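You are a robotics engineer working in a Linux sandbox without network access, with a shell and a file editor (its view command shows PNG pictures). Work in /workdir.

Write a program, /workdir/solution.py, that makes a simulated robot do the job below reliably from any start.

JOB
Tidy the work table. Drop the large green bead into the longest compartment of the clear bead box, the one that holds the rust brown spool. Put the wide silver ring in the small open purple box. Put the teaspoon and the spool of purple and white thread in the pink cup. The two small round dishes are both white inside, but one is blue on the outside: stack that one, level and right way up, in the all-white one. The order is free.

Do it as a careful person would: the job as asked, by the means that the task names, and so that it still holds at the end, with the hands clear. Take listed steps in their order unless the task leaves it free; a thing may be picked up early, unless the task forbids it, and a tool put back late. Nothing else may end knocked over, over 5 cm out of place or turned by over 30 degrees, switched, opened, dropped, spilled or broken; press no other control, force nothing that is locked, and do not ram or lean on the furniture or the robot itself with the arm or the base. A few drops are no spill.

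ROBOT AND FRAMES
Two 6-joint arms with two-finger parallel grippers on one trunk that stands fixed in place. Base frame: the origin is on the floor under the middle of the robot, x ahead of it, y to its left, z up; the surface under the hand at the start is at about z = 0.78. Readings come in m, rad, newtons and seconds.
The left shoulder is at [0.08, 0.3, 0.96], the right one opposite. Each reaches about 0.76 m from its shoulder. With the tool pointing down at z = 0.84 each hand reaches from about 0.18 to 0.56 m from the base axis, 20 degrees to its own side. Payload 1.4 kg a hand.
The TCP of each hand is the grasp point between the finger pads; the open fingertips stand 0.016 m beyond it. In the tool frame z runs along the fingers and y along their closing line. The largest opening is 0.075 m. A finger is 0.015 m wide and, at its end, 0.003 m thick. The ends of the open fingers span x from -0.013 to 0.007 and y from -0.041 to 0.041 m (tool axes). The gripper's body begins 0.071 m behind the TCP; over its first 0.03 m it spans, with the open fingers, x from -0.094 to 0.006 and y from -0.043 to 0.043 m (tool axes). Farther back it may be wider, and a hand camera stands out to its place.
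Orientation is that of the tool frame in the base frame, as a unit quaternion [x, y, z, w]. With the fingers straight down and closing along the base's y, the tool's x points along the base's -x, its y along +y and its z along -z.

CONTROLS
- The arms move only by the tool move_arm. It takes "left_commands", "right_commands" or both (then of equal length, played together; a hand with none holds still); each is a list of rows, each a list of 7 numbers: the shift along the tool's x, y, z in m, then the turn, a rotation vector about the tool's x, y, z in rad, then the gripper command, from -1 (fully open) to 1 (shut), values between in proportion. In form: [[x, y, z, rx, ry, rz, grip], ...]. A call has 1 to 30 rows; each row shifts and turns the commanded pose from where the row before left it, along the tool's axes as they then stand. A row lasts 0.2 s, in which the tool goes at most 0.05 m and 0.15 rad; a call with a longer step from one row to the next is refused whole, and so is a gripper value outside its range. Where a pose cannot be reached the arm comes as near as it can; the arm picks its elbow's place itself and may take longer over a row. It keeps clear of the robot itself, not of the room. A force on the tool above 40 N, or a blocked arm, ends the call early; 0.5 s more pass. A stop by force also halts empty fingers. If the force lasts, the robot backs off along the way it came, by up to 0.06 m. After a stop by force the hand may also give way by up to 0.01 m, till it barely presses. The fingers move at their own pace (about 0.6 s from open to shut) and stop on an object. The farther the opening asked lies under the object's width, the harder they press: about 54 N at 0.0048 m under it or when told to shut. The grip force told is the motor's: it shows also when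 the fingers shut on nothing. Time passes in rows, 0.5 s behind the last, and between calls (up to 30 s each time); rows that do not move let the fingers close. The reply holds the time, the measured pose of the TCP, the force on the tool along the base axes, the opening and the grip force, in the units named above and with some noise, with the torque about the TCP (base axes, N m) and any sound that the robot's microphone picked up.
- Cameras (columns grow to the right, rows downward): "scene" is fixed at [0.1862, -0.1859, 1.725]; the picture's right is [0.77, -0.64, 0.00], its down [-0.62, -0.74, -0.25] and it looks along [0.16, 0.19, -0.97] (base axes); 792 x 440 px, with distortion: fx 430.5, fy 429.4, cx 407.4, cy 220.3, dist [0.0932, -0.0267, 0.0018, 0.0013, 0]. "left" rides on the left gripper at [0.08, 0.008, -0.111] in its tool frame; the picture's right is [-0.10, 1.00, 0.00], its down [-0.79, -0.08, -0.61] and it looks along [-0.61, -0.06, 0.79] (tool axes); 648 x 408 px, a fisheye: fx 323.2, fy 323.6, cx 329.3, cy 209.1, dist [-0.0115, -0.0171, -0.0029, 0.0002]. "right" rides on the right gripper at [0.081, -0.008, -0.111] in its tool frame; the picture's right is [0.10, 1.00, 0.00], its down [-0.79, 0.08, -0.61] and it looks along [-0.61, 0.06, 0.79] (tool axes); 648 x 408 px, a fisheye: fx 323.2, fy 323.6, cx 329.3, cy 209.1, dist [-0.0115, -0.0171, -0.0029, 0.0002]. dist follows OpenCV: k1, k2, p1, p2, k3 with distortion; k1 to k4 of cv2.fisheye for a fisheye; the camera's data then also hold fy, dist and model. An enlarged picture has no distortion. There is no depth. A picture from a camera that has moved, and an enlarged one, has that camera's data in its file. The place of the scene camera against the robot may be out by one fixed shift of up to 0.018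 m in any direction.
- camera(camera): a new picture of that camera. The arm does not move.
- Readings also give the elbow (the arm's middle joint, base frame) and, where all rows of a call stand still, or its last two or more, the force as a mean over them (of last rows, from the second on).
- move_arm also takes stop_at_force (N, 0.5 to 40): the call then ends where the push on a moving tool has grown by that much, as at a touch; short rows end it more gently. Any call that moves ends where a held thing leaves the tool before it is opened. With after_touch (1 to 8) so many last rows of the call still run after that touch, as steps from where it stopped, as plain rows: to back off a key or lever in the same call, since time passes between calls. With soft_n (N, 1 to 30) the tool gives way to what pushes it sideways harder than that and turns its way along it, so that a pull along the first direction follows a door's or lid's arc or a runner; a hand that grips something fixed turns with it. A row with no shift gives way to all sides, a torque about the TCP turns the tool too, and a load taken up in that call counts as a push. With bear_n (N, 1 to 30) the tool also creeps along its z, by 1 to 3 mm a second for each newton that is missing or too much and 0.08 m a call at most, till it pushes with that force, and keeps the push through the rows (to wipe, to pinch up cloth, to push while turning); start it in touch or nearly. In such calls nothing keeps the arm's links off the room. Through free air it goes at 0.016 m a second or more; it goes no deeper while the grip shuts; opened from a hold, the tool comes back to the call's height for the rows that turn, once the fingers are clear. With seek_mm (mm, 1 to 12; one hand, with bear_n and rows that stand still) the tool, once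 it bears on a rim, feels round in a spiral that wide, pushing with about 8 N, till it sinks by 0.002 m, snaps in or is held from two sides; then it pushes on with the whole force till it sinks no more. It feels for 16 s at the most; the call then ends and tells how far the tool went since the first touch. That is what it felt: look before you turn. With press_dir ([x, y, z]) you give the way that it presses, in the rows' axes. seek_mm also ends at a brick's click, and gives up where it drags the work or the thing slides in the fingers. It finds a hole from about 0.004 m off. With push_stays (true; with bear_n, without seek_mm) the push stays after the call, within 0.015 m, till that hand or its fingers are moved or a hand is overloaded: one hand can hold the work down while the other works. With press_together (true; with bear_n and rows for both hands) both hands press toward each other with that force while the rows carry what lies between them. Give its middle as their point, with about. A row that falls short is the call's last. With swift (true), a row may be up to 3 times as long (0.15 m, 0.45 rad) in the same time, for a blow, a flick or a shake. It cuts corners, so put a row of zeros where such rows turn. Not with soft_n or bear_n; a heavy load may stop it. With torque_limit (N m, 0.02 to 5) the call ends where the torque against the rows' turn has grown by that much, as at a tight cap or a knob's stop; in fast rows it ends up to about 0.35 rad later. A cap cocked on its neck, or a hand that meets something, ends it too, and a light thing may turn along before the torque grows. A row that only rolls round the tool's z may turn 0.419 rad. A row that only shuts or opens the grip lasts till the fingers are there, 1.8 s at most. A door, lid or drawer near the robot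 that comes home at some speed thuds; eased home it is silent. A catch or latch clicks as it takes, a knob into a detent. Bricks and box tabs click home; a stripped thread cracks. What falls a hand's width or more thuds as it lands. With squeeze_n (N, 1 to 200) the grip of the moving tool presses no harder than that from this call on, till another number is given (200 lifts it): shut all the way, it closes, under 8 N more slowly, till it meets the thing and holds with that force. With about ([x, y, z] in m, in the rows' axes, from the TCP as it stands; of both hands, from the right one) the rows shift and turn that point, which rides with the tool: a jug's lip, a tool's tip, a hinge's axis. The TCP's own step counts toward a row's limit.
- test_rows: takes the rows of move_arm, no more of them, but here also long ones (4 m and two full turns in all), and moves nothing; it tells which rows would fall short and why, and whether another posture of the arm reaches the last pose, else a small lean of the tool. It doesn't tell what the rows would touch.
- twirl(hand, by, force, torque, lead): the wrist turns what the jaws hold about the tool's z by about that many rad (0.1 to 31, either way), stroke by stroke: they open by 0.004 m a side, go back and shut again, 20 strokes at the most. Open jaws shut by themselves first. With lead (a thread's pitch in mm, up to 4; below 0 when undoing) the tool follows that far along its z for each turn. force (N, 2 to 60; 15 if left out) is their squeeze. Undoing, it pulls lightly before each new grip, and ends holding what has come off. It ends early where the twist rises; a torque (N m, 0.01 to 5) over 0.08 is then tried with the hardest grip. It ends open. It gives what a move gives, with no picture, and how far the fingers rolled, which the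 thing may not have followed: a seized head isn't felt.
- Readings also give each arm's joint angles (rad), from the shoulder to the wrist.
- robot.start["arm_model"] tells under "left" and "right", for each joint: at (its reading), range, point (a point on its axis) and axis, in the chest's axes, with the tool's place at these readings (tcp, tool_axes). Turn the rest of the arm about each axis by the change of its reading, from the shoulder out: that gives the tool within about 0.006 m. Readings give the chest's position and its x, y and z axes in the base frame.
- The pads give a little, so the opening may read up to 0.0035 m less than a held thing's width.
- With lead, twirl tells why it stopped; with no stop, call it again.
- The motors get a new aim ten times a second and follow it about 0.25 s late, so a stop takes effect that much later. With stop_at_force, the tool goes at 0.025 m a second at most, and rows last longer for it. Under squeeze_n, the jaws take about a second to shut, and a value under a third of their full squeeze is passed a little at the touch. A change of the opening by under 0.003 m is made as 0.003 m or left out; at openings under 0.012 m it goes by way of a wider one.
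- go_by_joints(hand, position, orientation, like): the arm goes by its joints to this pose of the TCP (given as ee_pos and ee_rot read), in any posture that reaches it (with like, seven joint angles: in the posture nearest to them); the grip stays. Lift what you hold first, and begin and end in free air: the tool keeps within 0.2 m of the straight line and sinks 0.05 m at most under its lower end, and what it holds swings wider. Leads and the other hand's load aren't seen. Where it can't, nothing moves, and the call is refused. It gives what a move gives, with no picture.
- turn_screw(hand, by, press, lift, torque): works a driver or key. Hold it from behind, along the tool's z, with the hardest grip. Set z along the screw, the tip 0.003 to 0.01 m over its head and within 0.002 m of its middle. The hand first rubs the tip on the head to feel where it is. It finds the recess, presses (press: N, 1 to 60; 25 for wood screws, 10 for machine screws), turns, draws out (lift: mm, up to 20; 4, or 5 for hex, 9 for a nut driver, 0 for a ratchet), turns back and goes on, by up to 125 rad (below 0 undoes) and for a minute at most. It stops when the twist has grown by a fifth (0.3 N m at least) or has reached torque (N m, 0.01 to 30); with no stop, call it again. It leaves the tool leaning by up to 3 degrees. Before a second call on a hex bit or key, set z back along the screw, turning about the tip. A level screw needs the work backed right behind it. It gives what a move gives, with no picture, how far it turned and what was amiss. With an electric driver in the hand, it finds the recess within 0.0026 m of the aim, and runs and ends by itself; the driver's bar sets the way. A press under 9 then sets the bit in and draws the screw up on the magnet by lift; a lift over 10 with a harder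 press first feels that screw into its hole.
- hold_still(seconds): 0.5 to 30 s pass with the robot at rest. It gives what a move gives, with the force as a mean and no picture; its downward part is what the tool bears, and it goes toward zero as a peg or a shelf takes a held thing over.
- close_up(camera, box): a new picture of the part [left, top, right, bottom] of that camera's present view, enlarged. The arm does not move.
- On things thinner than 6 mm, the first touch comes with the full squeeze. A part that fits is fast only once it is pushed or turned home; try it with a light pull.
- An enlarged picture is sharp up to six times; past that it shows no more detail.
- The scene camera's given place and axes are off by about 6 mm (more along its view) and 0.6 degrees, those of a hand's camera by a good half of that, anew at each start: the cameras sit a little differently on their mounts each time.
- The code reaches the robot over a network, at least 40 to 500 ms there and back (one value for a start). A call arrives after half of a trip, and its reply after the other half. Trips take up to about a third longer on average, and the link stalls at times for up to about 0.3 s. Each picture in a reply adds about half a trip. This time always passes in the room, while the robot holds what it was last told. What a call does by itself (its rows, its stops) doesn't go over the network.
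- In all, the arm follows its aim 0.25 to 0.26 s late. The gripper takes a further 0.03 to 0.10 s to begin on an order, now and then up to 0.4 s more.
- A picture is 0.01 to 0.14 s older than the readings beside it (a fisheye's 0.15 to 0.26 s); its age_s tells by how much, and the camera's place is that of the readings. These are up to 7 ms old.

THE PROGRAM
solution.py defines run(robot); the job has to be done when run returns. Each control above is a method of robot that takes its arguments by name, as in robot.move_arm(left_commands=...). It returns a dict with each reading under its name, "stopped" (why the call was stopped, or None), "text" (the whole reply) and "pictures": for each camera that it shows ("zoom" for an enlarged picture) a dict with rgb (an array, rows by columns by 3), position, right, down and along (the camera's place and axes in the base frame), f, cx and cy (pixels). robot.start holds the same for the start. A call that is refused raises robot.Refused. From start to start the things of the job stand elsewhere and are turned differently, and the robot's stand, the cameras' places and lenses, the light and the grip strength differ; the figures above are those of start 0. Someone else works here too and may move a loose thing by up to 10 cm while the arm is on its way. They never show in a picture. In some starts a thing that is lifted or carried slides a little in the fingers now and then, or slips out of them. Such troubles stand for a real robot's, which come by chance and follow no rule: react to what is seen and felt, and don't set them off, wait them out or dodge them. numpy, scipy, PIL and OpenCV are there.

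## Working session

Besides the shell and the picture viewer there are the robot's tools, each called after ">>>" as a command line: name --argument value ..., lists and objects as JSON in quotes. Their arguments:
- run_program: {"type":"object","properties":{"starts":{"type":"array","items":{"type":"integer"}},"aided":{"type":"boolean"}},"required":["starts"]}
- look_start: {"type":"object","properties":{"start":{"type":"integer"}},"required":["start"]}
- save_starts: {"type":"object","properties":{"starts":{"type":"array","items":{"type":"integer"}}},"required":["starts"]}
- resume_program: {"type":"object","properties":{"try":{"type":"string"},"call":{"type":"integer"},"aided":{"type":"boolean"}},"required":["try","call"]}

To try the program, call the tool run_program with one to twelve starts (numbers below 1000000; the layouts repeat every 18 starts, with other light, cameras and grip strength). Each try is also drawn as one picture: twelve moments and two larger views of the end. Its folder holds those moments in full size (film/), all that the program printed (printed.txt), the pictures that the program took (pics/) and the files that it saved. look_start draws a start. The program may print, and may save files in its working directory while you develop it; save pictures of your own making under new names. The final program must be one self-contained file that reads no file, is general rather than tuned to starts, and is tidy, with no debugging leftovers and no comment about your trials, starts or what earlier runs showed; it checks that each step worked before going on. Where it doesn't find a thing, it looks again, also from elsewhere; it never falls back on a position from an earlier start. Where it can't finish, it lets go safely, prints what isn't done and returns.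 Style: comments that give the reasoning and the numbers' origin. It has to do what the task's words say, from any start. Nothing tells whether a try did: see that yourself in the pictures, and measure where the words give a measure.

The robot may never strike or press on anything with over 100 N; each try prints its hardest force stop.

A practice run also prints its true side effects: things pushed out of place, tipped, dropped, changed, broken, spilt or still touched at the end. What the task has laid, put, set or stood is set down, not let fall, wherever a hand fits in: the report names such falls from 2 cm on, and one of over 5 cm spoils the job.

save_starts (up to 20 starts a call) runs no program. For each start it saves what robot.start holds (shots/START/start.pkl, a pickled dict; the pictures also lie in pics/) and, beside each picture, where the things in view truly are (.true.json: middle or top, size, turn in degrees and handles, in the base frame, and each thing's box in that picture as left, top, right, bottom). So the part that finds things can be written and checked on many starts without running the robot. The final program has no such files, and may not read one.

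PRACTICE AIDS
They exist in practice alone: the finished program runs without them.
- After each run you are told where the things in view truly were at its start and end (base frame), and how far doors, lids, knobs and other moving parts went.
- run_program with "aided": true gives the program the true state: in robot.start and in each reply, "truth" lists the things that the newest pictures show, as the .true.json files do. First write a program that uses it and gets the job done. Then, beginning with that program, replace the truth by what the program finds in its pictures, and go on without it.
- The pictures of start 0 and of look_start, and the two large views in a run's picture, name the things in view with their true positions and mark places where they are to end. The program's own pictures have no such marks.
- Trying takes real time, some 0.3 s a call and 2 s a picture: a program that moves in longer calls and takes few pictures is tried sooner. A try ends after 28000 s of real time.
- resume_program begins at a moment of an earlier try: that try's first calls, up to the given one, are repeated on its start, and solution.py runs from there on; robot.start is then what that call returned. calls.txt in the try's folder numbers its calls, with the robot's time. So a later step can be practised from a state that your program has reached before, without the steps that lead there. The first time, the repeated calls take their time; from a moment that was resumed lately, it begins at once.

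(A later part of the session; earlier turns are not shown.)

```bash
cd /workdir; cat src/c_things.py
```

```text
# ------------------------------------------------------------------ the things

def circle(radius, z, count=24):
    return radius * level(np.arange(count) * 2 * np.pi / count) + z * UP


def circles(*profile):
    return np.concatenate([circle(radius, z) for radius, z in profile])


def block_edges(middle, half):
    """Points along a block's edges, which a fisheye shows bent."""
    points = np.stack(grid(*[np.linspace(-1, 1, 5)] * 3), -1)
    return np.unique(middle + half * points[(np.abs(points) == 1).sum(1) >= 2], axis=0)


def lathed(profile, thickness, order=(0, 1, 2)):
    """Distance to a wall of this thickness whose line (radius, z) is turned about the z axis."""
    starts, steps = np.array(profile[:-1]), np.diff(profile, axis=0)

    def distance(points):
        x, y, z = (points[..., k] for k in order)
        r, nearest = np.hypot(x, y), np.inf
        for (r0, z0), (dr, dz) in zip(starts, steps):
            along = np.clip(((r - r0) * dr + (z - z0) * dz) / (dr * dr + dz * dz), 0, 1)
            nearest = np.minimum(nearest, np.hypot(r - r0 - along * dr, z - z0 - along * dz))
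        return nearest - thickness / 2
    return distance


def blocks(*corners):
    """Distance to blocks, each given by its lowest and its highest corner."""
    def distance(points):
        nearest = np.inf
        for low, high in corners:
            beyond = np.maximum(low - points, points - high)
            outside, inside = np.linalg.norm(np.maximum(beyond, 0), axis=-1), np.minimum(beyond.max(-1), 0)
            nearest = np.minimum(nearest, outside + inside)
        return nearest
    return distance


class Shape:
    """A kind of thing in its own frame, which has its origin under the thing's middle.

    layers: for each colour the convex parts that show in it. hole: a part that does not.
    distance: of points from the solid thing. period: the turn after which it looks the same.
    unseen: parts that take up room but are not looked for."""

    def __init__(self, layers, distance, period=0.0, hole=None, unseen=()):
        self.layers, self.distance, self.period, self.hole = layers, distance, period, hole
        shown = np.concatenate([part for parts in layers.values() for part in parts])
        self.points = np.concatenate([shown, *unseen])
        self.radius = np.hypot(*shown[:, :2].T).max()
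        self.middle = (shown[:, 2].min() + shown[:, 2].max()) / 2 * UP

    def signed_parts(self, colour):
        return [(1, part) for part in self.layers[colour]] + ([] if self.hole is None else [(-1, self.hole)])


DISH_RADIUS, DISH_HEIGHT = 0.055, 0.024
NESTED = 0.011                      # how much higher one dish stands in the other
DISH_HULL = circles((0.033, 0.0), (DISH_RADIUS, DISH_HEIGHT))
DISH_WALL = lathed([(0.0, 0.003), (0.032, 0.003), (0.0535, 0.0225)], 0.005)
BEAD_HULL = circles((0.0055, 0.0), (0.0085, 0.004), (0.0085, 0.010), (0.0055, 0.014))
CUP_FLOOR, CUP_HEIGHT, CUP_INSIDE = 0.004, 0.075, (0.0255, 0.039)    # inside radius at floor and rim
CUP_HULL = circles((0.028, 0.0), (0.0415, CUP_HEIGHT))
SPOOL_RADIUS, SPOOL_HALF = 0.019, 0.0455
BOX_FLOOR = 0.003
# The teaspoon's handle as (x, height, half width), and its bowl.
HANDLE = np.array([[-0.070, 0.002, 0.004], [-0.052, 0.002, 0.0047], [-0.010, 0.009, 0.0035], [0.025, 0.0125, 0.0025]])
HANDLE_PARTS = [np.array([[x, side * half, z + up] for x, z, half in HANDLE[k:k + 2]
                          for side in (-1, 1) for up in (-0.001, 0.001)]) for k in range(3)]
BOWL = np.concatenate([circle(1, 0) * [0.023, 0.0145, 0] + [0.047, 0, 0.012],
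                       circle(1, 0, 12) * [0.012, 0.0075, 0] + [0.047, 0, 0.003]])
# The bead box: the long compartment runs along x; its spool lies toward -x.
CASE_HALF, CASE_HEIGHT, CELL_Y, CELL_HALF = np.array([0.121, 0.086]), 0.038, -0.0215, 0.020
RUST_MIDDLE = np.array([-0.044, CELL_Y, 0.033])

SHAPES = {
    "bead": Shape({"green": [BEAD_HULL]}, lathed([(0.0, 0.007), (0.002, 0.007)], 0.014)),
    "ring": Shape({"silver": [circles((0.0145, 0.003), (0.013, 0.006))]},
                  lathed([(0.0115, 0.0029), (0.0115, 0.0031)], 0.006), hole=circle(0.009, 0.005)),
    "purple box": Shape({"purple": [block_edges([0, 0, 0.013], [0.043, 0.043, 0.013])]},
                        blocks(([-0.043, -0.043, 0], [0.043, 0.043, BOX_FLOOR]),
                               *[([-0.043, y, 0], [0.043, y + 0.003, 0.026]) for y in (-0.043, 0.04)],
                               *[([x, -0.043, 0], [x + 0.003, 0.043, 0.026]) for x in (-0.043, 0.04)]), np.pi / 2),
    "cup": Shape({"pink": [CUP_HULL]}, lathed([(0.0, 0.0025), (0.027, 0.0025), (0.0405, 0.0735)], 0.003)),
    "fallen cup": Shape({"pink": [(CUP_HULL - CUP_HEIGHT / 2 * UP) @ turn([0, rad(-80), 0]) + 0.034 * UP]},
                        None, 2 * np.pi),
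    "spool": Shape({"spool": [circles((0.012, -SPOOL_HALF), *[(0.0185, x) for x in np.linspace(-0.039, 0.039, 4)],
                                      (0.012, SPOOL_HALF))[:, [2, 0, 1]] + SPOOL_RADIUS * UP]},
                   lambda p: lathed([(0.013, -0.04), (0.013, 0.04)], 0.012, (1, 2, 0))(p - SPOOL_RADIUS * UP), np.pi),
    # What shows of the bead, the spool and the spoon once they are in their goals.
    "pale bead": Shape({"greenish": [BEAD_HULL]}, None),
    "spool's top": Shape({"yellow": [circle(0.013, 0.0)]}, None),
    "spoon's handle": Shape({"silver": HANDLE_PARTS[:2]}, None),
    "spoon": Shape({"silver": [BOWL, *HANDLE_PARTS]},
                   blocks(([-0.07, -0.005, 0], [-0.02, 0.005, 0.008]), ([-0.02, -0.004, 0.005], [0.025, 0.004, 0.014]),
                          ([0.025, -0.0145, 0], [0.07, 0.0145, 0.014])), 2 * np.pi),
    "white dish": Shape({"white": [DISH_HULL]}, DISH_WALL),
    "blue dish": Shape({"white": [circle(DISH_RADIUS, DISH_HEIGHT)]}, DISH_WALL, unseen=[circle(0.033, 0.0)]),
    "dish's outside": Shape({"navy": [DISH_HULL]}, None, hole=circle(DISH_RADIUS, DISH_HEIGHT)),
    "bead box": Shape({"clear": [np.concatenate([block_edges([0, 0, 0], [*CASE_HALF - 0.004, 0]),
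                                                 block_edges([0, 0, CASE_HEIGHT], [*CASE_HALF, 0])])],
                       "rust": [block_edges(RUST_MIDDLE, [0.042, 0.015, 0.002])]},
                      blocks(([*-CASE_HALF, 0], [CASE_HALF[0], CELL_Y - CELL_HALF, CASE_HEIGHT]),
                             ([-CASE_HALF[0], CELL_Y + CELL_HALF, 0], [*CASE_HALF, CASE_HEIGHT]),
                             ([*-CASE_HALF, 0], [0, 0, CASE_HEIGHT]), ([*-CASE_HALF, 0], [*CASE_HALF, 0.002]),
                             ([CASE_HALF[0] - 0.005, -CASE_HALF[1], 0], [*CASE_HALF, CASE_HEIGHT])), 2 * np.pi),
}


class Thing:
    """A thing at a pose: its origin and its axes as columns."""

    def __init__(self, name, position, axes):
        self.name, self.shape, self.position, self.axes = name, SHAPES[name], position, axes
        self.contrast = self.seen = 0.0     # how well it matched, and how much of it was in sight

    def at(self, points):
        return self.position + points @ self.axes.T

    @property
    def middle(self):
        return self.at(self.shape.middle)

    @property
    def match(self):
        """Its contrast, less if only a part shows: a part of a look-alike matches all too easily."""
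        return self.contrast * min(1, self.seen / 0.8)

    def own(self, points):
        return (points - self.position) @ self.axes

    def distance(self, points):
        return self.shape.distance(self.own(points))

    def into(self, tcp, axes):
        """This thing, posed in a tool's axes."""
        return Thing(self.name, (self.position - tcp) @ axes, axes.T @ self.axes)

    def out_of(self, tcp, axes):
        """This thing, posed in a tool's axes, back in the base frame."""
        return Thing(self.name, tcp + axes @ self.position, axes @ self.axes)

    @property
    def level_ways(self):
        return ANY_WAY[[0, 1, 5] if self.shape.period else [0, 1]]

    def moved(self, shift, swing=(0, 0, 0)):
        """This thing shifted, and turned about its middle."""
        axes = turn(swing) @ self.axes
        return Thing(self.name, self.middle + shift - axes @ self.shape.middle, axes)

    def swung(self, pivot, swing):
        return Thing(self.name, pivot + turn(swing) @ (self.position - pivot), turn(swing) @ self.axes)

    def named(self, name):
        """Another shape in this thing's place."""
        return Thing(name, self.position, self.axes)

    def outlines(self, view, colour):
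        return [(sign, cv2.convexHull(view.pixels(self.at(part)).astype(np.float32))[:, 0])
                for sign, part in self.shape.signed_parts(colour)]

    def silhouette(self, view, colour):
        mask = np.zeros(view.clear.shape, np.uint8)
        for sign, outline in self.outlines(view, colour):
            cv2.fillConvexPoly(mask, np.round(outline * 8).astype(np.int32), int(sign > 0), shift=3)
        return mask


def stances(name):
    """The thing over the origin, in each way that it can come to rest."""
    lying = Thing(name, np.zeros(3), np.eye(3))
    return [lying, lying.moved((SPOOL_HALF - SPOOL_RADIUS) * UP, [0, -np.pi / 2, 0])] if name == "spool" else [lying]


def apart(a, b):
    """How far the points of a thing are from where they were, allowing for its symmetry."""
    return cdist(a.at(a.shape.points), b.at(b.shape.points)).min(1).max()


# ------------------------------------------------------------------ finding things

# A thing that is there shows a contrast of 0.55 to 0.95; look-alikes mostly under 0.5, and 0.6 at the most.
FAIR, SURE, CERTAIN = 0.4, 0.55, 0.68
RIM_SEEN = 0.45                     # a dish shows an edge round 0.7 to 0.95 of its rim, less behind the fingers
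# The ways a fit may move a thing, each by a first step: shifts, then turns.
ANY_WAY = np.diag([0.003, 0.003, 0.003, 0.05, 0.05, 0.05])


def sum_inside(row_sums, outline):
    """The sum of an image inside a convex outline, from its running sums along the
    rows (Green's theorem). It changes smoothly with the outline, which a fit needs."""
    closed = np.concatenate([outline, outline[:1]])
    marks = np.concatenate([[0], np.cumsum(np.linalg.norm(np.diff(closed, axis=0), axis=1))])
    at = np.linspace(0, marks[-1], 161)
    x, y = np.interp(at, marks, closed[:, 0]), np.interp(at, marks, closed[:, 1])
    return map_coordinates(row_sums, [(y[1:] + y[:-1]) / 2 + 1, (x[1:] + x[:-1]) / 2 + 0.5],
                           order=1, mode="nearest") @ np.diff(y)


def fit(thing, views, ways, others=()):
    return best_fit([thing], views, ways, others)


def best_fit(guesses, views, ways, others):
    """Move the best of the guesses in the given ways till its outlines best enclose its colours."""
    sums = [(view, colour, np.pad((2 * view.colour(colour) - 1) * view.telling(others), 1).cumsum(1))
            for view in views for colour in guesses[0].shape.layers]

    def match(trial):
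        return sum(sign * sum_inside(row_sums, outline) for view, colour, row_sums in sums
                   for sign, outline in trial.outlines(view, colour))

    def cost(x):    # the first term holds back what the pictures do not tell
        return 0.5 * x @ x - match(thing.moved(*np.split(x @ ways, 2)))

    thing, x = max(guesses, key=match), np.zeros(len(ways))
    for size in (1.5, 0.5):
        x = minimize(cost, x, method="Nelder-Mead", options={
            "initial_simplex": x + size * np.vstack([np.zeros(len(x)), np.eye(len(x))]),
            "xatol": 0.05, "fatol": 1.0, "maxfev": 60 * len(x)}).x
    return judged(thing.moved(*np.split(x @ ways, 2)), views, others)


def judged(thing, views, others=()):
    """Note how much more of its colour lies within the thing's outline than just outside."""
    contrasts = []
    for colour in thing.shape.layers:
        inside, round_it, seen = np.zeros(2), np.zeros(2), [0.0]
        for view in views:
            mask, weight = thing.silhouette(view, colour), view.telling(others)
            band = (widened(mask, 6) - widened(mask, 1)) * view.clear
            inside += (view.colour(colour) * weight * mask).sum(), (weight * mask).sum()
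            round_it += (view.colour(colour) * weight * band).sum(), band.sum()
            area = sum(sign * cv2.contourArea(outline) for sign, outline in thing.outlines(view, colour))
            seen.append(min(1.0, (weight * mask).sum() / (area + 1)))
        contrasts.append((inside[0] / (inside[1] + 10) - round_it[0] / (round_it[1] + 10), max(seen)))
    thing.contrast, thing.seen = np.mean(contrasts, 0)
    return thing


def best_views(thing, views):
    """The five views that show the most of a thing."""
    points = thing.at(thing.shape.points)[None]
    return sorted(views, key=lambda view: -view.sees(points).mean() ** 2 * view.sharpness(thing.middle))[:5]


def likely_places(stance, views, low, high, ground, others, count=3):
    """Where between the corners low and high a thing may stand so, at the heights that ground
    gives: the best matches of its outline from above with the mean of the views' colours."""
    shape = stance.shape
    step = 0.002 if shape.radius < 0.1 else 0.004
    half = int((shape.radius + 0.012) / step)
    points = plane_points(np.subtract(low, half * step), np.add(high, half * step), step, stance.middle[2])
    points[..., 2] += ground(points)
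    maps = {colour: overhead(views, colour, points, others) for colour in shape.layers}
    best, headings, places = -np.inf, 0.0, []
    for heading in np.arange(0, shape.period + 1e-6, 0.006 / shape.radius):
        score = 0
        for colour in shape.layers:
            mask = np.zeros((2 * half + 1,) * 2, np.uint8)
            for sign, part in shape.signed_parts(colour):
                flat = (stance.at(part) @ turn(heading * UP).T)[:, 1::-1] / step + half
                cv2.fillConvexPoly(mask, cv2.convexHull(np.round(flat * 8).astype(np.int32)), int(sign > 0), shift=3)
            band = widened(mask, 4) - mask
            template = (mask / mask.sum() - band / band.sum()).astype(np.float32)
            score += cv2.matchTemplate(maps[colour], template, cv2.TM_CCORR)
        best, headings = np.maximum(best, score), np.where(score > best, heading, headings)
    for _ in range(count):
        i, j = np.unravel_index(best.argmax(), best.shape)
        if best[i, j] < 0.1:
            break
        places.append(stance.moved(points[i + half, j + half] - stance.middle, headings[i, j] * UP))
        cv2.circle(best, (int(j), int(i)), int(shape.radius / step), 0, -1)
    return places


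def candidates(name, views, low, high, ground, others, least=FAIR):
    """All matches of a thing standing on that ground that have the least contrast given, the best first."""
    found = [fit(guess, best_views(guess, views), guess.level_ways, others)
             for stance in stances(name) for guess in likely_places(stance, views, low, high, ground, others)]
    return sorted((thing for thing in found if thing.contrast > least and thing.seen > 0.4),
                  key=lambda thing: -thing.contrast)


def rust_in_place(case, views):
    """Whether the bead box has stayed, by its rust brown spool. The box itself has too faint an outline for a view
    or two. From low down the walls hide up to three quarters of the spool, but what shows must be in its place."""
    area = inside = round_about = 0
    for view in views:
        place, rust = case.silhouette(view, "rust") * view.clear, view.colour("rust") * view.clear
        surround = view.covered([case.at(block_edges(RUST_MIDDLE, [0.1, 0.05, 0.002]))])
        area += place.sum()
        inside += (rust * place).sum()
        round_about += (rust * surround).sum()
    return inside > max(0.15 * area, 0.5 * round_about, 10)


def rim_pixels(view, middle):
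    """Going outward from a dish's bright middle, the first steep fall in brightness on each line."""
    spokes = view.pixels(middle) + np.arange(10, 200)[:, None, None] * circle(1, 0, 120)[:, :2]
    light, clear = (cv2.remap(image, spokes.astype(np.float32), None, cv2.INTER_LINEAR)
                    for image in (view.tint_and_light()[1], view.clear.astype(np.float32)))
    fall = light[:-4] - light[4:]
    edge = (fall[:-1] > 0.1) & (fall[:-1] > fall[1:]) & np.minimum.accumulate(clear > 0.99)[5:]
    return spokes[edge.argmax(0) + 2, np.arange(120)][edge.any(0)]


def fit_rim(dish, views):
    """Fit a dish's place and slant to the edge of its white inside, which stands out against glare and
    grey walls too. Its contrast is then the share of the rim in which such an edge was found."""
    def gaps(x):    # in pixels, from each edge point to the rim
        rim = dish.moved(*np.split(x @ ANY_WAY[:5], 2)).at(circle(DISH_RADIUS - 0.001, DISH_HEIGHT, 90))
        return np.concatenate([
            np.interp(heading_of(found - middle), heading_of(outline), np.hypot(*outline.T), period=2 * np.pi)
            - np.hypot(*(found - middle).T) for view, middle, found in zip(views, middles, edges)
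            for outline in [view.pixels(rim) - middle]])

    middles = [view.pixels(dish.at(DISH_HEIGHT * UP)) for view in views]
    edges, x = [rim_pixels(view, dish.at(DISH_HEIGHT * UP)) for view in views], np.zeros(5)
    for noise in (8.0, 3.0, 1.0):
        x = least_squares(lambda x: np.append(softened(gaps(x)[:, None] / noise), 0.6 * x), x, max_nfev=20).x
    new = dish.moved(*np.split(x @ ANY_WAY[:5], 2))
    new.contrast = (np.abs(gaps(x)) < 1.5).sum() / (120 * len(views))
    return new


class Slab:
    """A level rectangle that things can lie on: it encloses the large patches of its
    colour, or only the one under a thing that stands on it."""

    def __init__(self, colour, views, top, under=None):
        points = plane_points(REACH_LOW, REACH_HIGH, 0.004, top)
        patch = overhead(views, colour, points, [under] if under else []) > 0.5
        near = np.linalg.norm(points - under.position, axis=-1) < under.shape.radius if under else np.ones_like(patch)
        patch = patch | near if under else patch
        _, labels, stats, _ = cv2.connectedComponentsWithStats(
            cv2.morphologyEx(patch.astype(np.uint8), cv2.MORPH_OPEN, np.ones((4, 4), np.uint8)))
        kept = [label for label in np.unique(labels[near]) if label and stats[label, cv2.CC_STAT_AREA] > 300]
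        enclosed = points[np.isin(labels, kept)][:, :2].astype(np.float32)
        middle, size, angle = cv2.minAreaRect(enclosed) if kept else ((0, 0), (0, 0), 0)
        self.middle, self.half, self.axes = np.array([*middle, top]), np.array(size) / 2 + 0.003, turn(rad(angle) * UP)

    @property
    def outline(self):
        return self.middle + block_edges(0, [*self.half, 0]) @ self.axes.T

    def beyond_edges(self, points):
        return np.abs((points - self.middle) @ self.axes)[..., :2] - self.half

    def beside(self, points):
        """How far points lie outside it."""
        return self.beyond_edges(points).max(-1)
```

```bash
cd /workdir; cat src/d_bench.py
```

```text
# ------------------------------------------------------------------ the bench

# Poses of the left hand as (x, y, z, heading, tilt, roll), in degrees; the right hand takes
# their mirror images. They show the whole reach and turn every joint, 0.18 m over the table.
SURVEY = [(0.40, 0.30, 0.97, 0, 0, 0), (0.42, 0.30, 0.96, 90, 0, 0), (0.29, 0.30, 0.99, 0, 0, 0),
          (0.45, 0.32, 1.02, 10, 20, 0), (0.56, 0.17, 1.02, -10, 35, 0), (0.60, 0.13, 1.00, -20, 40, 90),
          (0.45, 0.10, 1.00, -25, 20, 0), (0.50, 0.08, 1.00, -25, 25, -90), (0.42, 0.14, 0.98, -100, 22, 0),
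          (0.38, 0.28, 0.96, -110, 0, 0), (0.27, 0.12, 0.99, -25, 0, 0)]
PARKED = (0.25, 0.52, 0.98, 40, 0, 0)
# The beam that carries the arms, their feet and the camera's pole, with the margin that the robot keeps.
TRUNK = blocks(([-0.2, -0.44, 0.7], [0.16, 0.44, 0.885]), ([0.0, -0.04, 0.8], [0.13, 0.04, 1.8]),
               *[([-0.02, y - 0.06, 0.8], [0.13, y + 0.06, 1.0]) for y in (-0.3, 0.3)])
CAMERA_SEAT = np.array([0.08, 0.0, -0.111])
VOXEL, CLUTTER_HEIGHT = 0.01, 0.13


def strayed_from(point):
    """The corners of the area in which a thing may be: it may be moved by 0.1 m, and its place is not known exactly."""
    return point[:2] - 0.125, point[:2] + 0.125


def posture(arm, x, y, z, heading, tilt, roll):
    """The true angles at which the arm reads this pose, mirrored for the right arm."""
    axes = tool_axes(rad(arm.sign * heading), rad(tilt), rad(arm.sign * roll))
    return arm.kin.solve(np.array([x, arm.sign * y, z]) + arm.kin.shift, axes) + arm.zeros


def in_base(tcps, axes, points):
    """Points given in tool axes, for each of many poses."""
    return tcps[:, None] + points @ np.swapaxes(axes, 1, 2)


def arm_balls(arm, postures):
    """Middles and radii of balls that fill the hand behind its fingers, and the links."""
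    elbow, wrist, hub, tcps, axes = arm.kin.chain(postures)
    links = [hub, (hub + wrist) / 2] + [wrist + part * (elbow - wrist) for part in np.linspace(0, 1, 6)]
    return (np.concatenate([in_base(tcps, axes, HAND_BALLS[:, :3]), np.stack(links, 1)], 1),
            np.append(HAND_BALLS[:, 3], [0.045] * len(links)))


def claimed_balls(arm):
    """Balls that fill an arm with its fingers, where it is and where it is about to go."""
    postures = np.array([arm.angles, *arm.ahead[::2]])
    balls, radii = arm_balls(arm, postures)
    fingers = in_base(*arm.kin.pose(postures), np.array([[0.0, 0.0, 0.0], [-0.02, 0.0, -0.04]]))
    return np.concatenate([balls, fingers], 1).reshape(-1, 3), np.tile(np.append(radii, [0.04, 0.05]), len(postures))


def both_fingers(opening):
    depths = np.array([TIP, 0.01, 0.003, -0.005, -0.013, -0.024, -0.035, -0.048, -0.06])
    return np.concatenate([finger_points(opening, side, depths) for side in (-1, 1)])


class Bench:
    """The two arms and what they know of the table."""

    def __init__(self, robot):
        readings = dict(robot.start)
        self.arms = [Arm(robot, name, readings) for name in ("left", "right")]
        self.things = {}            # what stands on the table, by name
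        self.inside = {}            # for each thing that lies in its goal, the goal's name
        self.laid_anew = set()      # the names of those that were taken and laid down again
        self.hard_to_see = None     # the name of one that was just missed though it was there
        self.mat = self.scale = None    # the slabs; the scale is the one under a raised dish
        self.clutter = None         # distance to all else, on a grid
        self.first_views, self.first_things = [], []    # the table as it was found

    def other(self, arm):
        return self.arms[arm is self.arms[0]]

    def besides(self, *names):
        """All known things but these, with what the hands hold."""
        held = [arm.carried() for arm in self.arms if arm.held]
        return [thing for thing in [*self.things.values(), *held] if thing.name not in names]

    def ground(self, points):
        """The height of what a thing would lie on at these points."""
        height = np.full(points.shape[:-1], TABLE)
        for slab in filter(None, (self.mat, self.scale)):
            height[slab.beside(points) < 0] = slab.middle[2]
        return height

    def surely_table(self, points):
        """Whether points lie between the mat and the things as they first stood. The table's
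        edges are hard to tell from the wooden floor, but they cannot run there."""
        things = [thing.at(thing.shape.points) for thing in self.first_things]
        edges = ConvexHull(np.concatenate([self.mat.outline, *things])[:, :2]).equations
        return (points[..., :2] @ edges[:, :2].T + edges[:, 2]).max(-1) < 0

    def update(self, thing):
        """Note a thing's new place; what lies in it has gone along."""
        for name, goal in self.inside.items():
            if goal == thing.name:
                self.things[name] = self.things[name].moved(thing.position - self.things[goal].position)
        self.things[thing.name] = thing

    # ---- the first look round

    def survey(self):
        views = []
        for arm in self.arms:
            tcp = arm.pose[0]
            arm.slide(np.array([tcp[0], tcp[1], max(tcp[2], 0.96)]), speed=0.15)
        for arm in self.arms:
            for pose in SURVEY:
                with contextlib.suppress(Setback):      # a view from where it got to serves as well
                    arm.follow(joint_path(arm.intended, posture(arm, *pose)))
                views.append(arm.look())
            arm.follow(joint_path(arm.intended, posture(arm, *PARKED)))
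        if calibrate(self.arms, views) < 300:
            print("Little of the table's grain could be matched; the arms may be some millimetres out.")
        self.take_stock(views)

    def take_stock(self, views):
        self.mat = Slab("mat", views, MAT)
        self.arms[0].grain = self.arms[1].grain = Grain(views, self.mat)
        for name in ("cup", "purple box", "bead box", "bead", "spool"):
            self.search(name, views, FAIR)
        self.tell_dishes_apart(views)
        for name in ("spoon", "ring"):      # bare metal last, when its look-alikes are known
            self.search(name, views, FAIR)
        self.map_clutter(views)
        self.first_views, self.first_things = views, list(self.things.values())
        for view in views:
            view.classes.clear()            # they fill much memory and are seldom needed again

    def search(self, name, views, least, round_about=None):
        """Look in these views for a thing with the least contrast given, all over the
        table or as far as it may have strayed from a point. True if it was found."""
        low, high = (REACH_LOW, REACH_HIGH) if round_about is None else strayed_from(round_about)
        if name == "blue dish":
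            guesses = likely_places(stances(name)[0], views, low, high, self.ground, self.besides(name))
            if "white dish" in self.things:     # it may have slipped and lie partly on that
                on_white = self.things["white dish"].at(circle(0.03, NESTED, 6))
                guesses += [Thing(name, point, np.eye(3)) for point in on_white]
            return self.search_dish(views, guesses)
        for thing in candidates(name, views, low, high, self.ground, self.besides(name)):
            if thing.match > max(least, CERTAIN) or thing.match > least and not self.was_always_there(thing):
                self.update(thing)
                return True
        return False

    def search_dish(self, views, guesses):
        """Look for the blue dish by its rim, which also tells how high and how slanting it lies."""
        white = self.things.get("white dish")
        rims = [fit_rim(guess, best_views(guess, views)[:2]) for guess in guesses]
        for rim in sorted(rims, key=lambda rim: -rim.contrast):
            if rim.contrast > RIM_SEEN and (white is None or np.linalg.norm(rim.position - white.position) > 0.007):
                if judged(rim, views).contrast > 0.25:
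                    self.update(rim)
                    return True
        return False

    def was_always_there(self, thing):
        """Whether the first views show something else like a thing in its place: then it may be a look-alike."""
        if any(first.name == thing.name and apart(first, thing) < 0.02 for first in self.first_things):
            return False
        return judged(thing.moved(0), best_views(thing, self.first_views), self.first_things).contrast > 0.25

    def tell_dishes_apart(self, views):
        """Find the two white rims, at whatever height, and see which has a blue wall under it."""
        others, rims = self.besides("white dish", "blue dish"), []
        for guess in likely_places(stances("blue dish")[0], views, REACH_LOW, REACH_HIGH,
                                   lambda points: TABLE + 0.015, others, 5):
            rim = fit(guess, best_views(guess, views), ANY_WAY[:3], others)
            if rim.contrast > FAIR and abs(rim.position[2] - TABLE - 0.02) < 0.04:
                rims.append(rim)
        for rim in sorted(rims, key=lambda rim: -rim.contrast)[:2]:
            whole, shares = rim.named("white dish"), np.zeros(2)
            for view in views:
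                wall = cv2.erode(whole.silhouette(view, "white") & ~rim.silhouette(view, "white") & view.clear,
                                 np.ones((3, 3), np.uint8))
                shares += (view.colour("navy") * wall).sum(), (view.colour("white") * wall).sum()
            dish = rim if shares[0] > shares[1] else whole
            if dish.name not in self.things:
                if dish.position[2] > TABLE + 0.012 and self.scale is None:
                    self.scale = Slab("black", views, dish.position[2], dish)
                dish.position[2] = self.ground(dish.position)
                self.things[dish.name] = fit(dish, best_views(dish, views), dish.level_ways, others)

    def map_clutter(self, views):
        """Space is free where a view sees through it to the table or to a known thing.
        All other space counts as taken, up to the height of the tallest clutter."""
        level_points = plane_points(REACH_LOW, REACH_HIGH, VOXEL, TABLE)
        layers = np.arange(0, CLUTTER_HEIGHT + 0.05, VOXEL)
        points = (level_points[:, :, None] + layers[:, None] * UP).reshape(len(level_points), -1, 3)
        free = np.zeros(points.shape[:2])
        for view in views:
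            bare = np.maximum(view.colour("wood") + view.colour("mat"), 0)
            for thing in self.things.values():
                for colour in thing.shape.layers:
                    bare = np.maximum(bare, widened(thing.silhouette(view, colour), 3))
            if self.scale is not None:
                bare = np.maximum(bare, view.covered([self.scale.outline]))
            # Closing takes out studs, seams and the fringes between colours.
            bare = cv2.morphologyEx(bare, cv2.MORPH_CLOSE, np.ones((7, 7), np.uint8)) * view.clear
            free += view.sample(bare, points) > 0.7
        free = (free > 0).reshape(*level_points.shape[:2], -1) | (layers > CLUTTER_HEIGHT)
        taken = ~np.maximum.accumulate(free, axis=2)        # nothing floats
        taken[:, :, :2] = False                             # papers and the like are no obstacle to the hand's bulk
        self.clutter = distance_transform_edt(~taken) * VOXEL - VOXEL / 2

    # ---- keeping clear

    def distance(self, points, skip=(), give=0.0):
        """From points to the nearest thing or clutter, or to the table and the scale, which count
        as lower by give. Farther than 0.05 m is not told apart."""
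        nearest = np.minimum(points[..., 2] + give - TABLE, 0.1)
        if self.scale is not None:
            above = points[..., 2] - self.scale.middle[2]
            # Its tare key, which no finger may touch, is 18 mm across and sits 22 mm from both edges in a corner.
            off_key = np.linalg.norm(self.scale.beyond_edges(points) + 0.022, axis=-1) - 0.017
            nearest = np.min([nearest, np.maximum(above + give, self.scale.beside(points)),
                              np.maximum(above - 0.004, off_key)], 0)
        low = points[..., 2] < TABLE + CLUTTER_HEIGHT + 0.07
        points = points[low]
        some = map_coordinates(self.clutter, ((points - [*REACH_LOW, TABLE]) / VOXEL).T, order=1, mode="nearest")
        for thing in self.things.values():
            if thing.name not in skip:
                near = ((points - thing.middle) ** 2).sum(1) < (thing.shape.radius + 0.07) ** 2
                some[near] = np.minimum(some[near], thing.distance(points[near]))
        nearest[low] = np.minimum(nearest[low], some)
        return nearest

    def clearances(self, arm, postures, opening, skip=()):
        """For each posture the room round the fingers (which may just touch the table), and round the rest."""
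        tcps, axes = arm.kin.pose(postures)
        fingers = self.distance(in_base(tcps, axes, both_fingers(opening)), skip, 0.01).min(1)
        balls, radii = arm_balls(arm, postures)
        room = self.distance(balls, skip)
        room[:, :len(HAND_BALLS)] = np.minimum(room, TRUNK(balls))[:, :len(HAND_BALLS)]
        theirs, their_radii = claimed_balls(self.other(arm))
        apart = (cdist(balls.reshape(-1, 3), theirs) - their_radii).min(1).reshape(room.shape) - 0.04
        fingers_apart = (cdist(tcps, theirs) - their_radii).min(1) - 0.05
        return fingers, np.minimum((np.minimum(room, apart) - radii).min(1), fingers_apart)

    def load_clearance(self, arm, held, postures, skip=()):
        points = in_base(*arm.kin.pose(postures), held.at(held.shape.points))
        return self.distance(points, skip).min(1)

    def shortfall(self, arm, path):
        """By how much a path comes nearer to anything than it should."""
        tcps = arm.kin.pose(path)[0]
        # An empty hand passes 0.1 m over the table, and so over whatever may have been moved unseen.
        below = self.load_clearance(arm, arm.held, path) if arm.held else tcps[:, 2] - TIP - TABLE - 0.075
        room = np.array([*self.clearances(arm, path, arm.opening), below])
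        # The soft arm cuts corners by a centimetre or two; the ends have the room they have.
        way = np.cumsum(np.linalg.norm(np.diff(tcps, axis=0, prepend=tcps[:1]), axis=1))
        wanted = np.minimum(0.025, np.minimum(room[:, :1] + 0.2 * way, room[:, -1:] + 0.2 * (way[-1] - way)) - 0.003)
        return max(0.0, (wanted - room).max())

    def travel(self, arm, goal, onward=()):
        """Go to a posture by the lowest way that keeps well clear of everything, provided
        that the robot would also go on through the postures onward. False if there is none."""
        def raised(q, part):        # toward a posture with the hand 0.27 m over the table
            return q + part * (np.array([q[0], 0.35, 1.15, 1.1, q[4], q[5]]) - q)

        def drawn_in(q):            # the same nearer to the shoulder, where it passes the other arm
            return np.array([q[0], -0.1, 1.0, 1.2, np.pi / 2, q[5]])

        arm.come_out()
        start = arm.intended
        ways = [[start, raised(start, first), raised(goal, second), goal] for first, second in
                [(0, 0), (0.2, 0.2), (0.5, 0.1), (0.1, 0.5), (0.5, 0.5), (1, 0.4), (0.4, 1), (1, 1)]]
        ways.append([start, raised(start, 0.6), drawn_in(start), drawn_in(goal), raised(goal, 0.6), goal])
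        paths = [np.concatenate([joint_path(a, b) for a, b in zip(stops, stops[1:])]) for stops in ways]
        for shortfall, k in sorted((self.shortfall(arm, path), k) for k, path in enumerate(paths)):
            marks = paths[k][np.linspace(0, len(paths[k]) - 1, 19).astype(int)]
            if shortfall < 0.015 and arm.allows(np.array([*marks, *onward])):
                arm.follow(paths[k], 0.15 if arm.held else 0.22)
                arm.ahead = list(onward)
                return True
        arm.shunned.append((goal, np.inf))
        return False

    def park(self, *arms):
        """Take these arms out of the way; the other one goes first if it bars the way."""
        def parked(arm):
            goal = posture(arm, *PARKED)
            return np.abs(arm.intended - goal).max() < 0.05 or self.travel(arm, goal)

        for arm in arms:
            if not (parked(arm) or parked(self.other(arm)) and parked(arm)):
                arm.slide(arm.pose[0] + 0.04 * UP)
                if not parked(arm):
                    raise Setback(f"the {arm.name} arm finds no clear way back")

    # ---- looking again

    @property
    def free_to_look(self):
        """The arms that hold nothing, or nothing that hides much."""
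        return [arm for arm in self.arms if not arm.held or arm.held.shape.radius < 0.02]

    def viewpoint(self, arm, point, elevation, not_along=()):
        """Score and posture for a look at a point from about this elevation, past the
        other hand, and from another side than the directions not_along."""
        heading, tilt, roll, aside, far = grid(rad(np.arange(-180, 180, 20)), rad([0, 12, 25, 38, 50]),
                                               rad(np.arange(-180, 180, 30)), [-0.4, 0, 0.4], [0.22, 0.3])
        axes = tool_axes(heading, tilt, roll)
        # Some 18 degrees under the picture's top edge the point is clear of the fingers.
        ray = apply(axes, unit(np.stack([np.full_like(aside, -0.33), aside, np.ones_like(aside)], -1)))
        postures = arm.kin.solve(point - far[:, None] * ray - axes @ CAMERA_SEAT, axes)
        score = -10 * np.abs(np.arcsin(-ray[:, 2]) - elevation) - 15 * far - 2 * np.abs(aside)
        for direction in not_along:
            score -= 8 * np.maximum(unit(ray[:, :2]) @ unit(direction[:2] + 1e-9), 0) ** 2
        score -= 0.5 * np.nan_to_num(np.abs(postures - arm.intended)).max(1) + arm.dislike(postures)
        balls, radii = arm_balls(self.other(arm), self.other(arm).angles[None])
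        on_sight_line = point - np.clip(ray @ (point - balls[0]).T, 0, far[:, None])[..., None] * ray[:, None]
        score -= 10 * (np.linalg.norm(on_sight_line - balls, axis=-1) < radii + 0.025).any(1)
        best = np.flatnonzero((arm.slack(postures) > 0.12) & np.isfinite(score))
        best = best[np.argsort(-score[best])[:600]]
        if len(best):
            fingers, rest = self.clearances(arm, postures[best], arm.opening)
            best = best[(fingers > 0.035) & (rest > 0.025) & (arm.kin.pose(postures[best])[0][:, 2] > TABLE + 0.11)]
        return (score[best[0]], postures[best[0]]) if len(best) else (-np.inf, None)

    def look(self, arm):
        """A view without the pixels that the other hand's fingers may hide."""
        view, other = arm.look(), self.other(arm)
        tcp, axes = other.pose
        if np.linalg.norm(tcp - view.position) < 0.4 and view.sees(tcp[None, None]):
            view.clear &= ~view.covered([tcp + part @ axes.T for part in finger_slices(other.opening)])
        return view

    def look_at(self, point, elevation, arms, not_along=()):
        """A view of a point by the better placed of these arms, in a list; empty if none can get there."""
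        for _ in range(4):
            plans = [(*self.viewpoint(arm, point, elevation, not_along), arm) for arm in arms]
            _, goal, arm = max(plans, key=lambda plan: plan[0])
            if goal is not None and self.travel(arm, goal):
                return [self.look(arm)]
        return []

    def look_round(self, point, elevations):
        """Views of a point by the free hands, each from another side. From the second on, yields all so far."""
        views = []
        for elevation in elevations:
            sides = [point - view.position for view in views[-2:] if np.linalg.norm((point - view.position)[:2]) > 0.08]
            views = views + self.look_at(point, elevation, self.free_to_look, sides)
            if len(views) > 1:
                yield views

    def follow_up(self, name, views):
        """Bring a thing's place up to date from fresh views. False if they do not show it."""
        old = self.things[name]
        if name == "bead box":
            return rust_in_place(old, views)
        if name == "blue dish":
            return self.search_dish(views, [old]) or self.search(name, views, SURE, old.position)
        new = fit(old, views, old.level_ways, self.besides(name))
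        if new.seen < 0.7:          # a part of it, such as the spoon's bowl, does not tell how it is turned
            new = fit(old, views, ANY_WAY[:2], self.besides(name))
        stayed = new.contrast > 0.25 and apart(old, new) < 0.005
        if new.seen > 0.4 and new.contrast > (FAIR if stayed else SURE):
            self.update(new)
            return True
        return stayed and new.seen > 0.15 or self.search(name, views, SURE, old.position)

    def in_sight(self, name, views):
        """Whether a hand that has come to a thing may go on. If its views do not show the thing, that is
        looked for and the hand has to come anew; found where it was, it is just hard to see from there."""
        old, hard_to_see, self.hard_to_see = self.things[name], self.hard_to_see, None
        if self.follow_up(name, views) or name == hard_to_see:
            return True
        if not self.find_again(name):
            raise Setback(f"the {name} is nowhere to be seen")
        if apart(old, self.things[name]) < 0.02:
            self.hard_to_see = name
        return False

    def notice_changes(self, views):
        """Look about for the nearby things that these views do not show where they were."""
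        hidden = {"bead box", *self.inside, self.inside.get("blue dish")}
        for name, thing in list(self.things.items()):
            if name not in hidden and max(view.sharpness(thing.middle) for view in views) > 0.3:
                if judged(thing, views, self.besides(name)).contrast < 0.3:
                    self.search(name, views, CERTAIN, thing.position)

    def cup_has_fallen(self):
        """Whether looks from two sides show the cup on its side: that shape then matches better, by 0.1 to 0.3."""
        last, best = self.things["cup"].position, {"cup": 0.0, "fallen cup": 0.0}
        for views, name in itertools.product(self.look_round(last, (1.4, 1.0)), best):
            for thing in candidates(name, views, *strayed_from(last), self.ground, self.besides("cup")):
                best[name] = max(best[name], thing.match)
        return best["fallen cup"] > max(best["cup"] + 0.05, CERTAIN)

    def find_again(self, name):
        """Look for a thing from above where it was last, then from elsewhere, then all over the table."""
        self.park(*self.arms)
        views = []
        if name in self.things:
            last = self.things[name].middle
            last[2] = self.ground(last)
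            for views in self.look_round(last, (1.4, 1.0, 1.0)):
                if (len(views) > 2 or name != "bead box") and self.search(name, views, 0.5, last):
                    return True
        for arm in self.free_to_look:
            self.park(self.other(arm))
            views += [self.look(arm) for pose in SURVEY[2::2] if self.travel(arm, posture(arm, *pose))]
            if views and self.search(name, views, 0.5):
                return True
        return False
```

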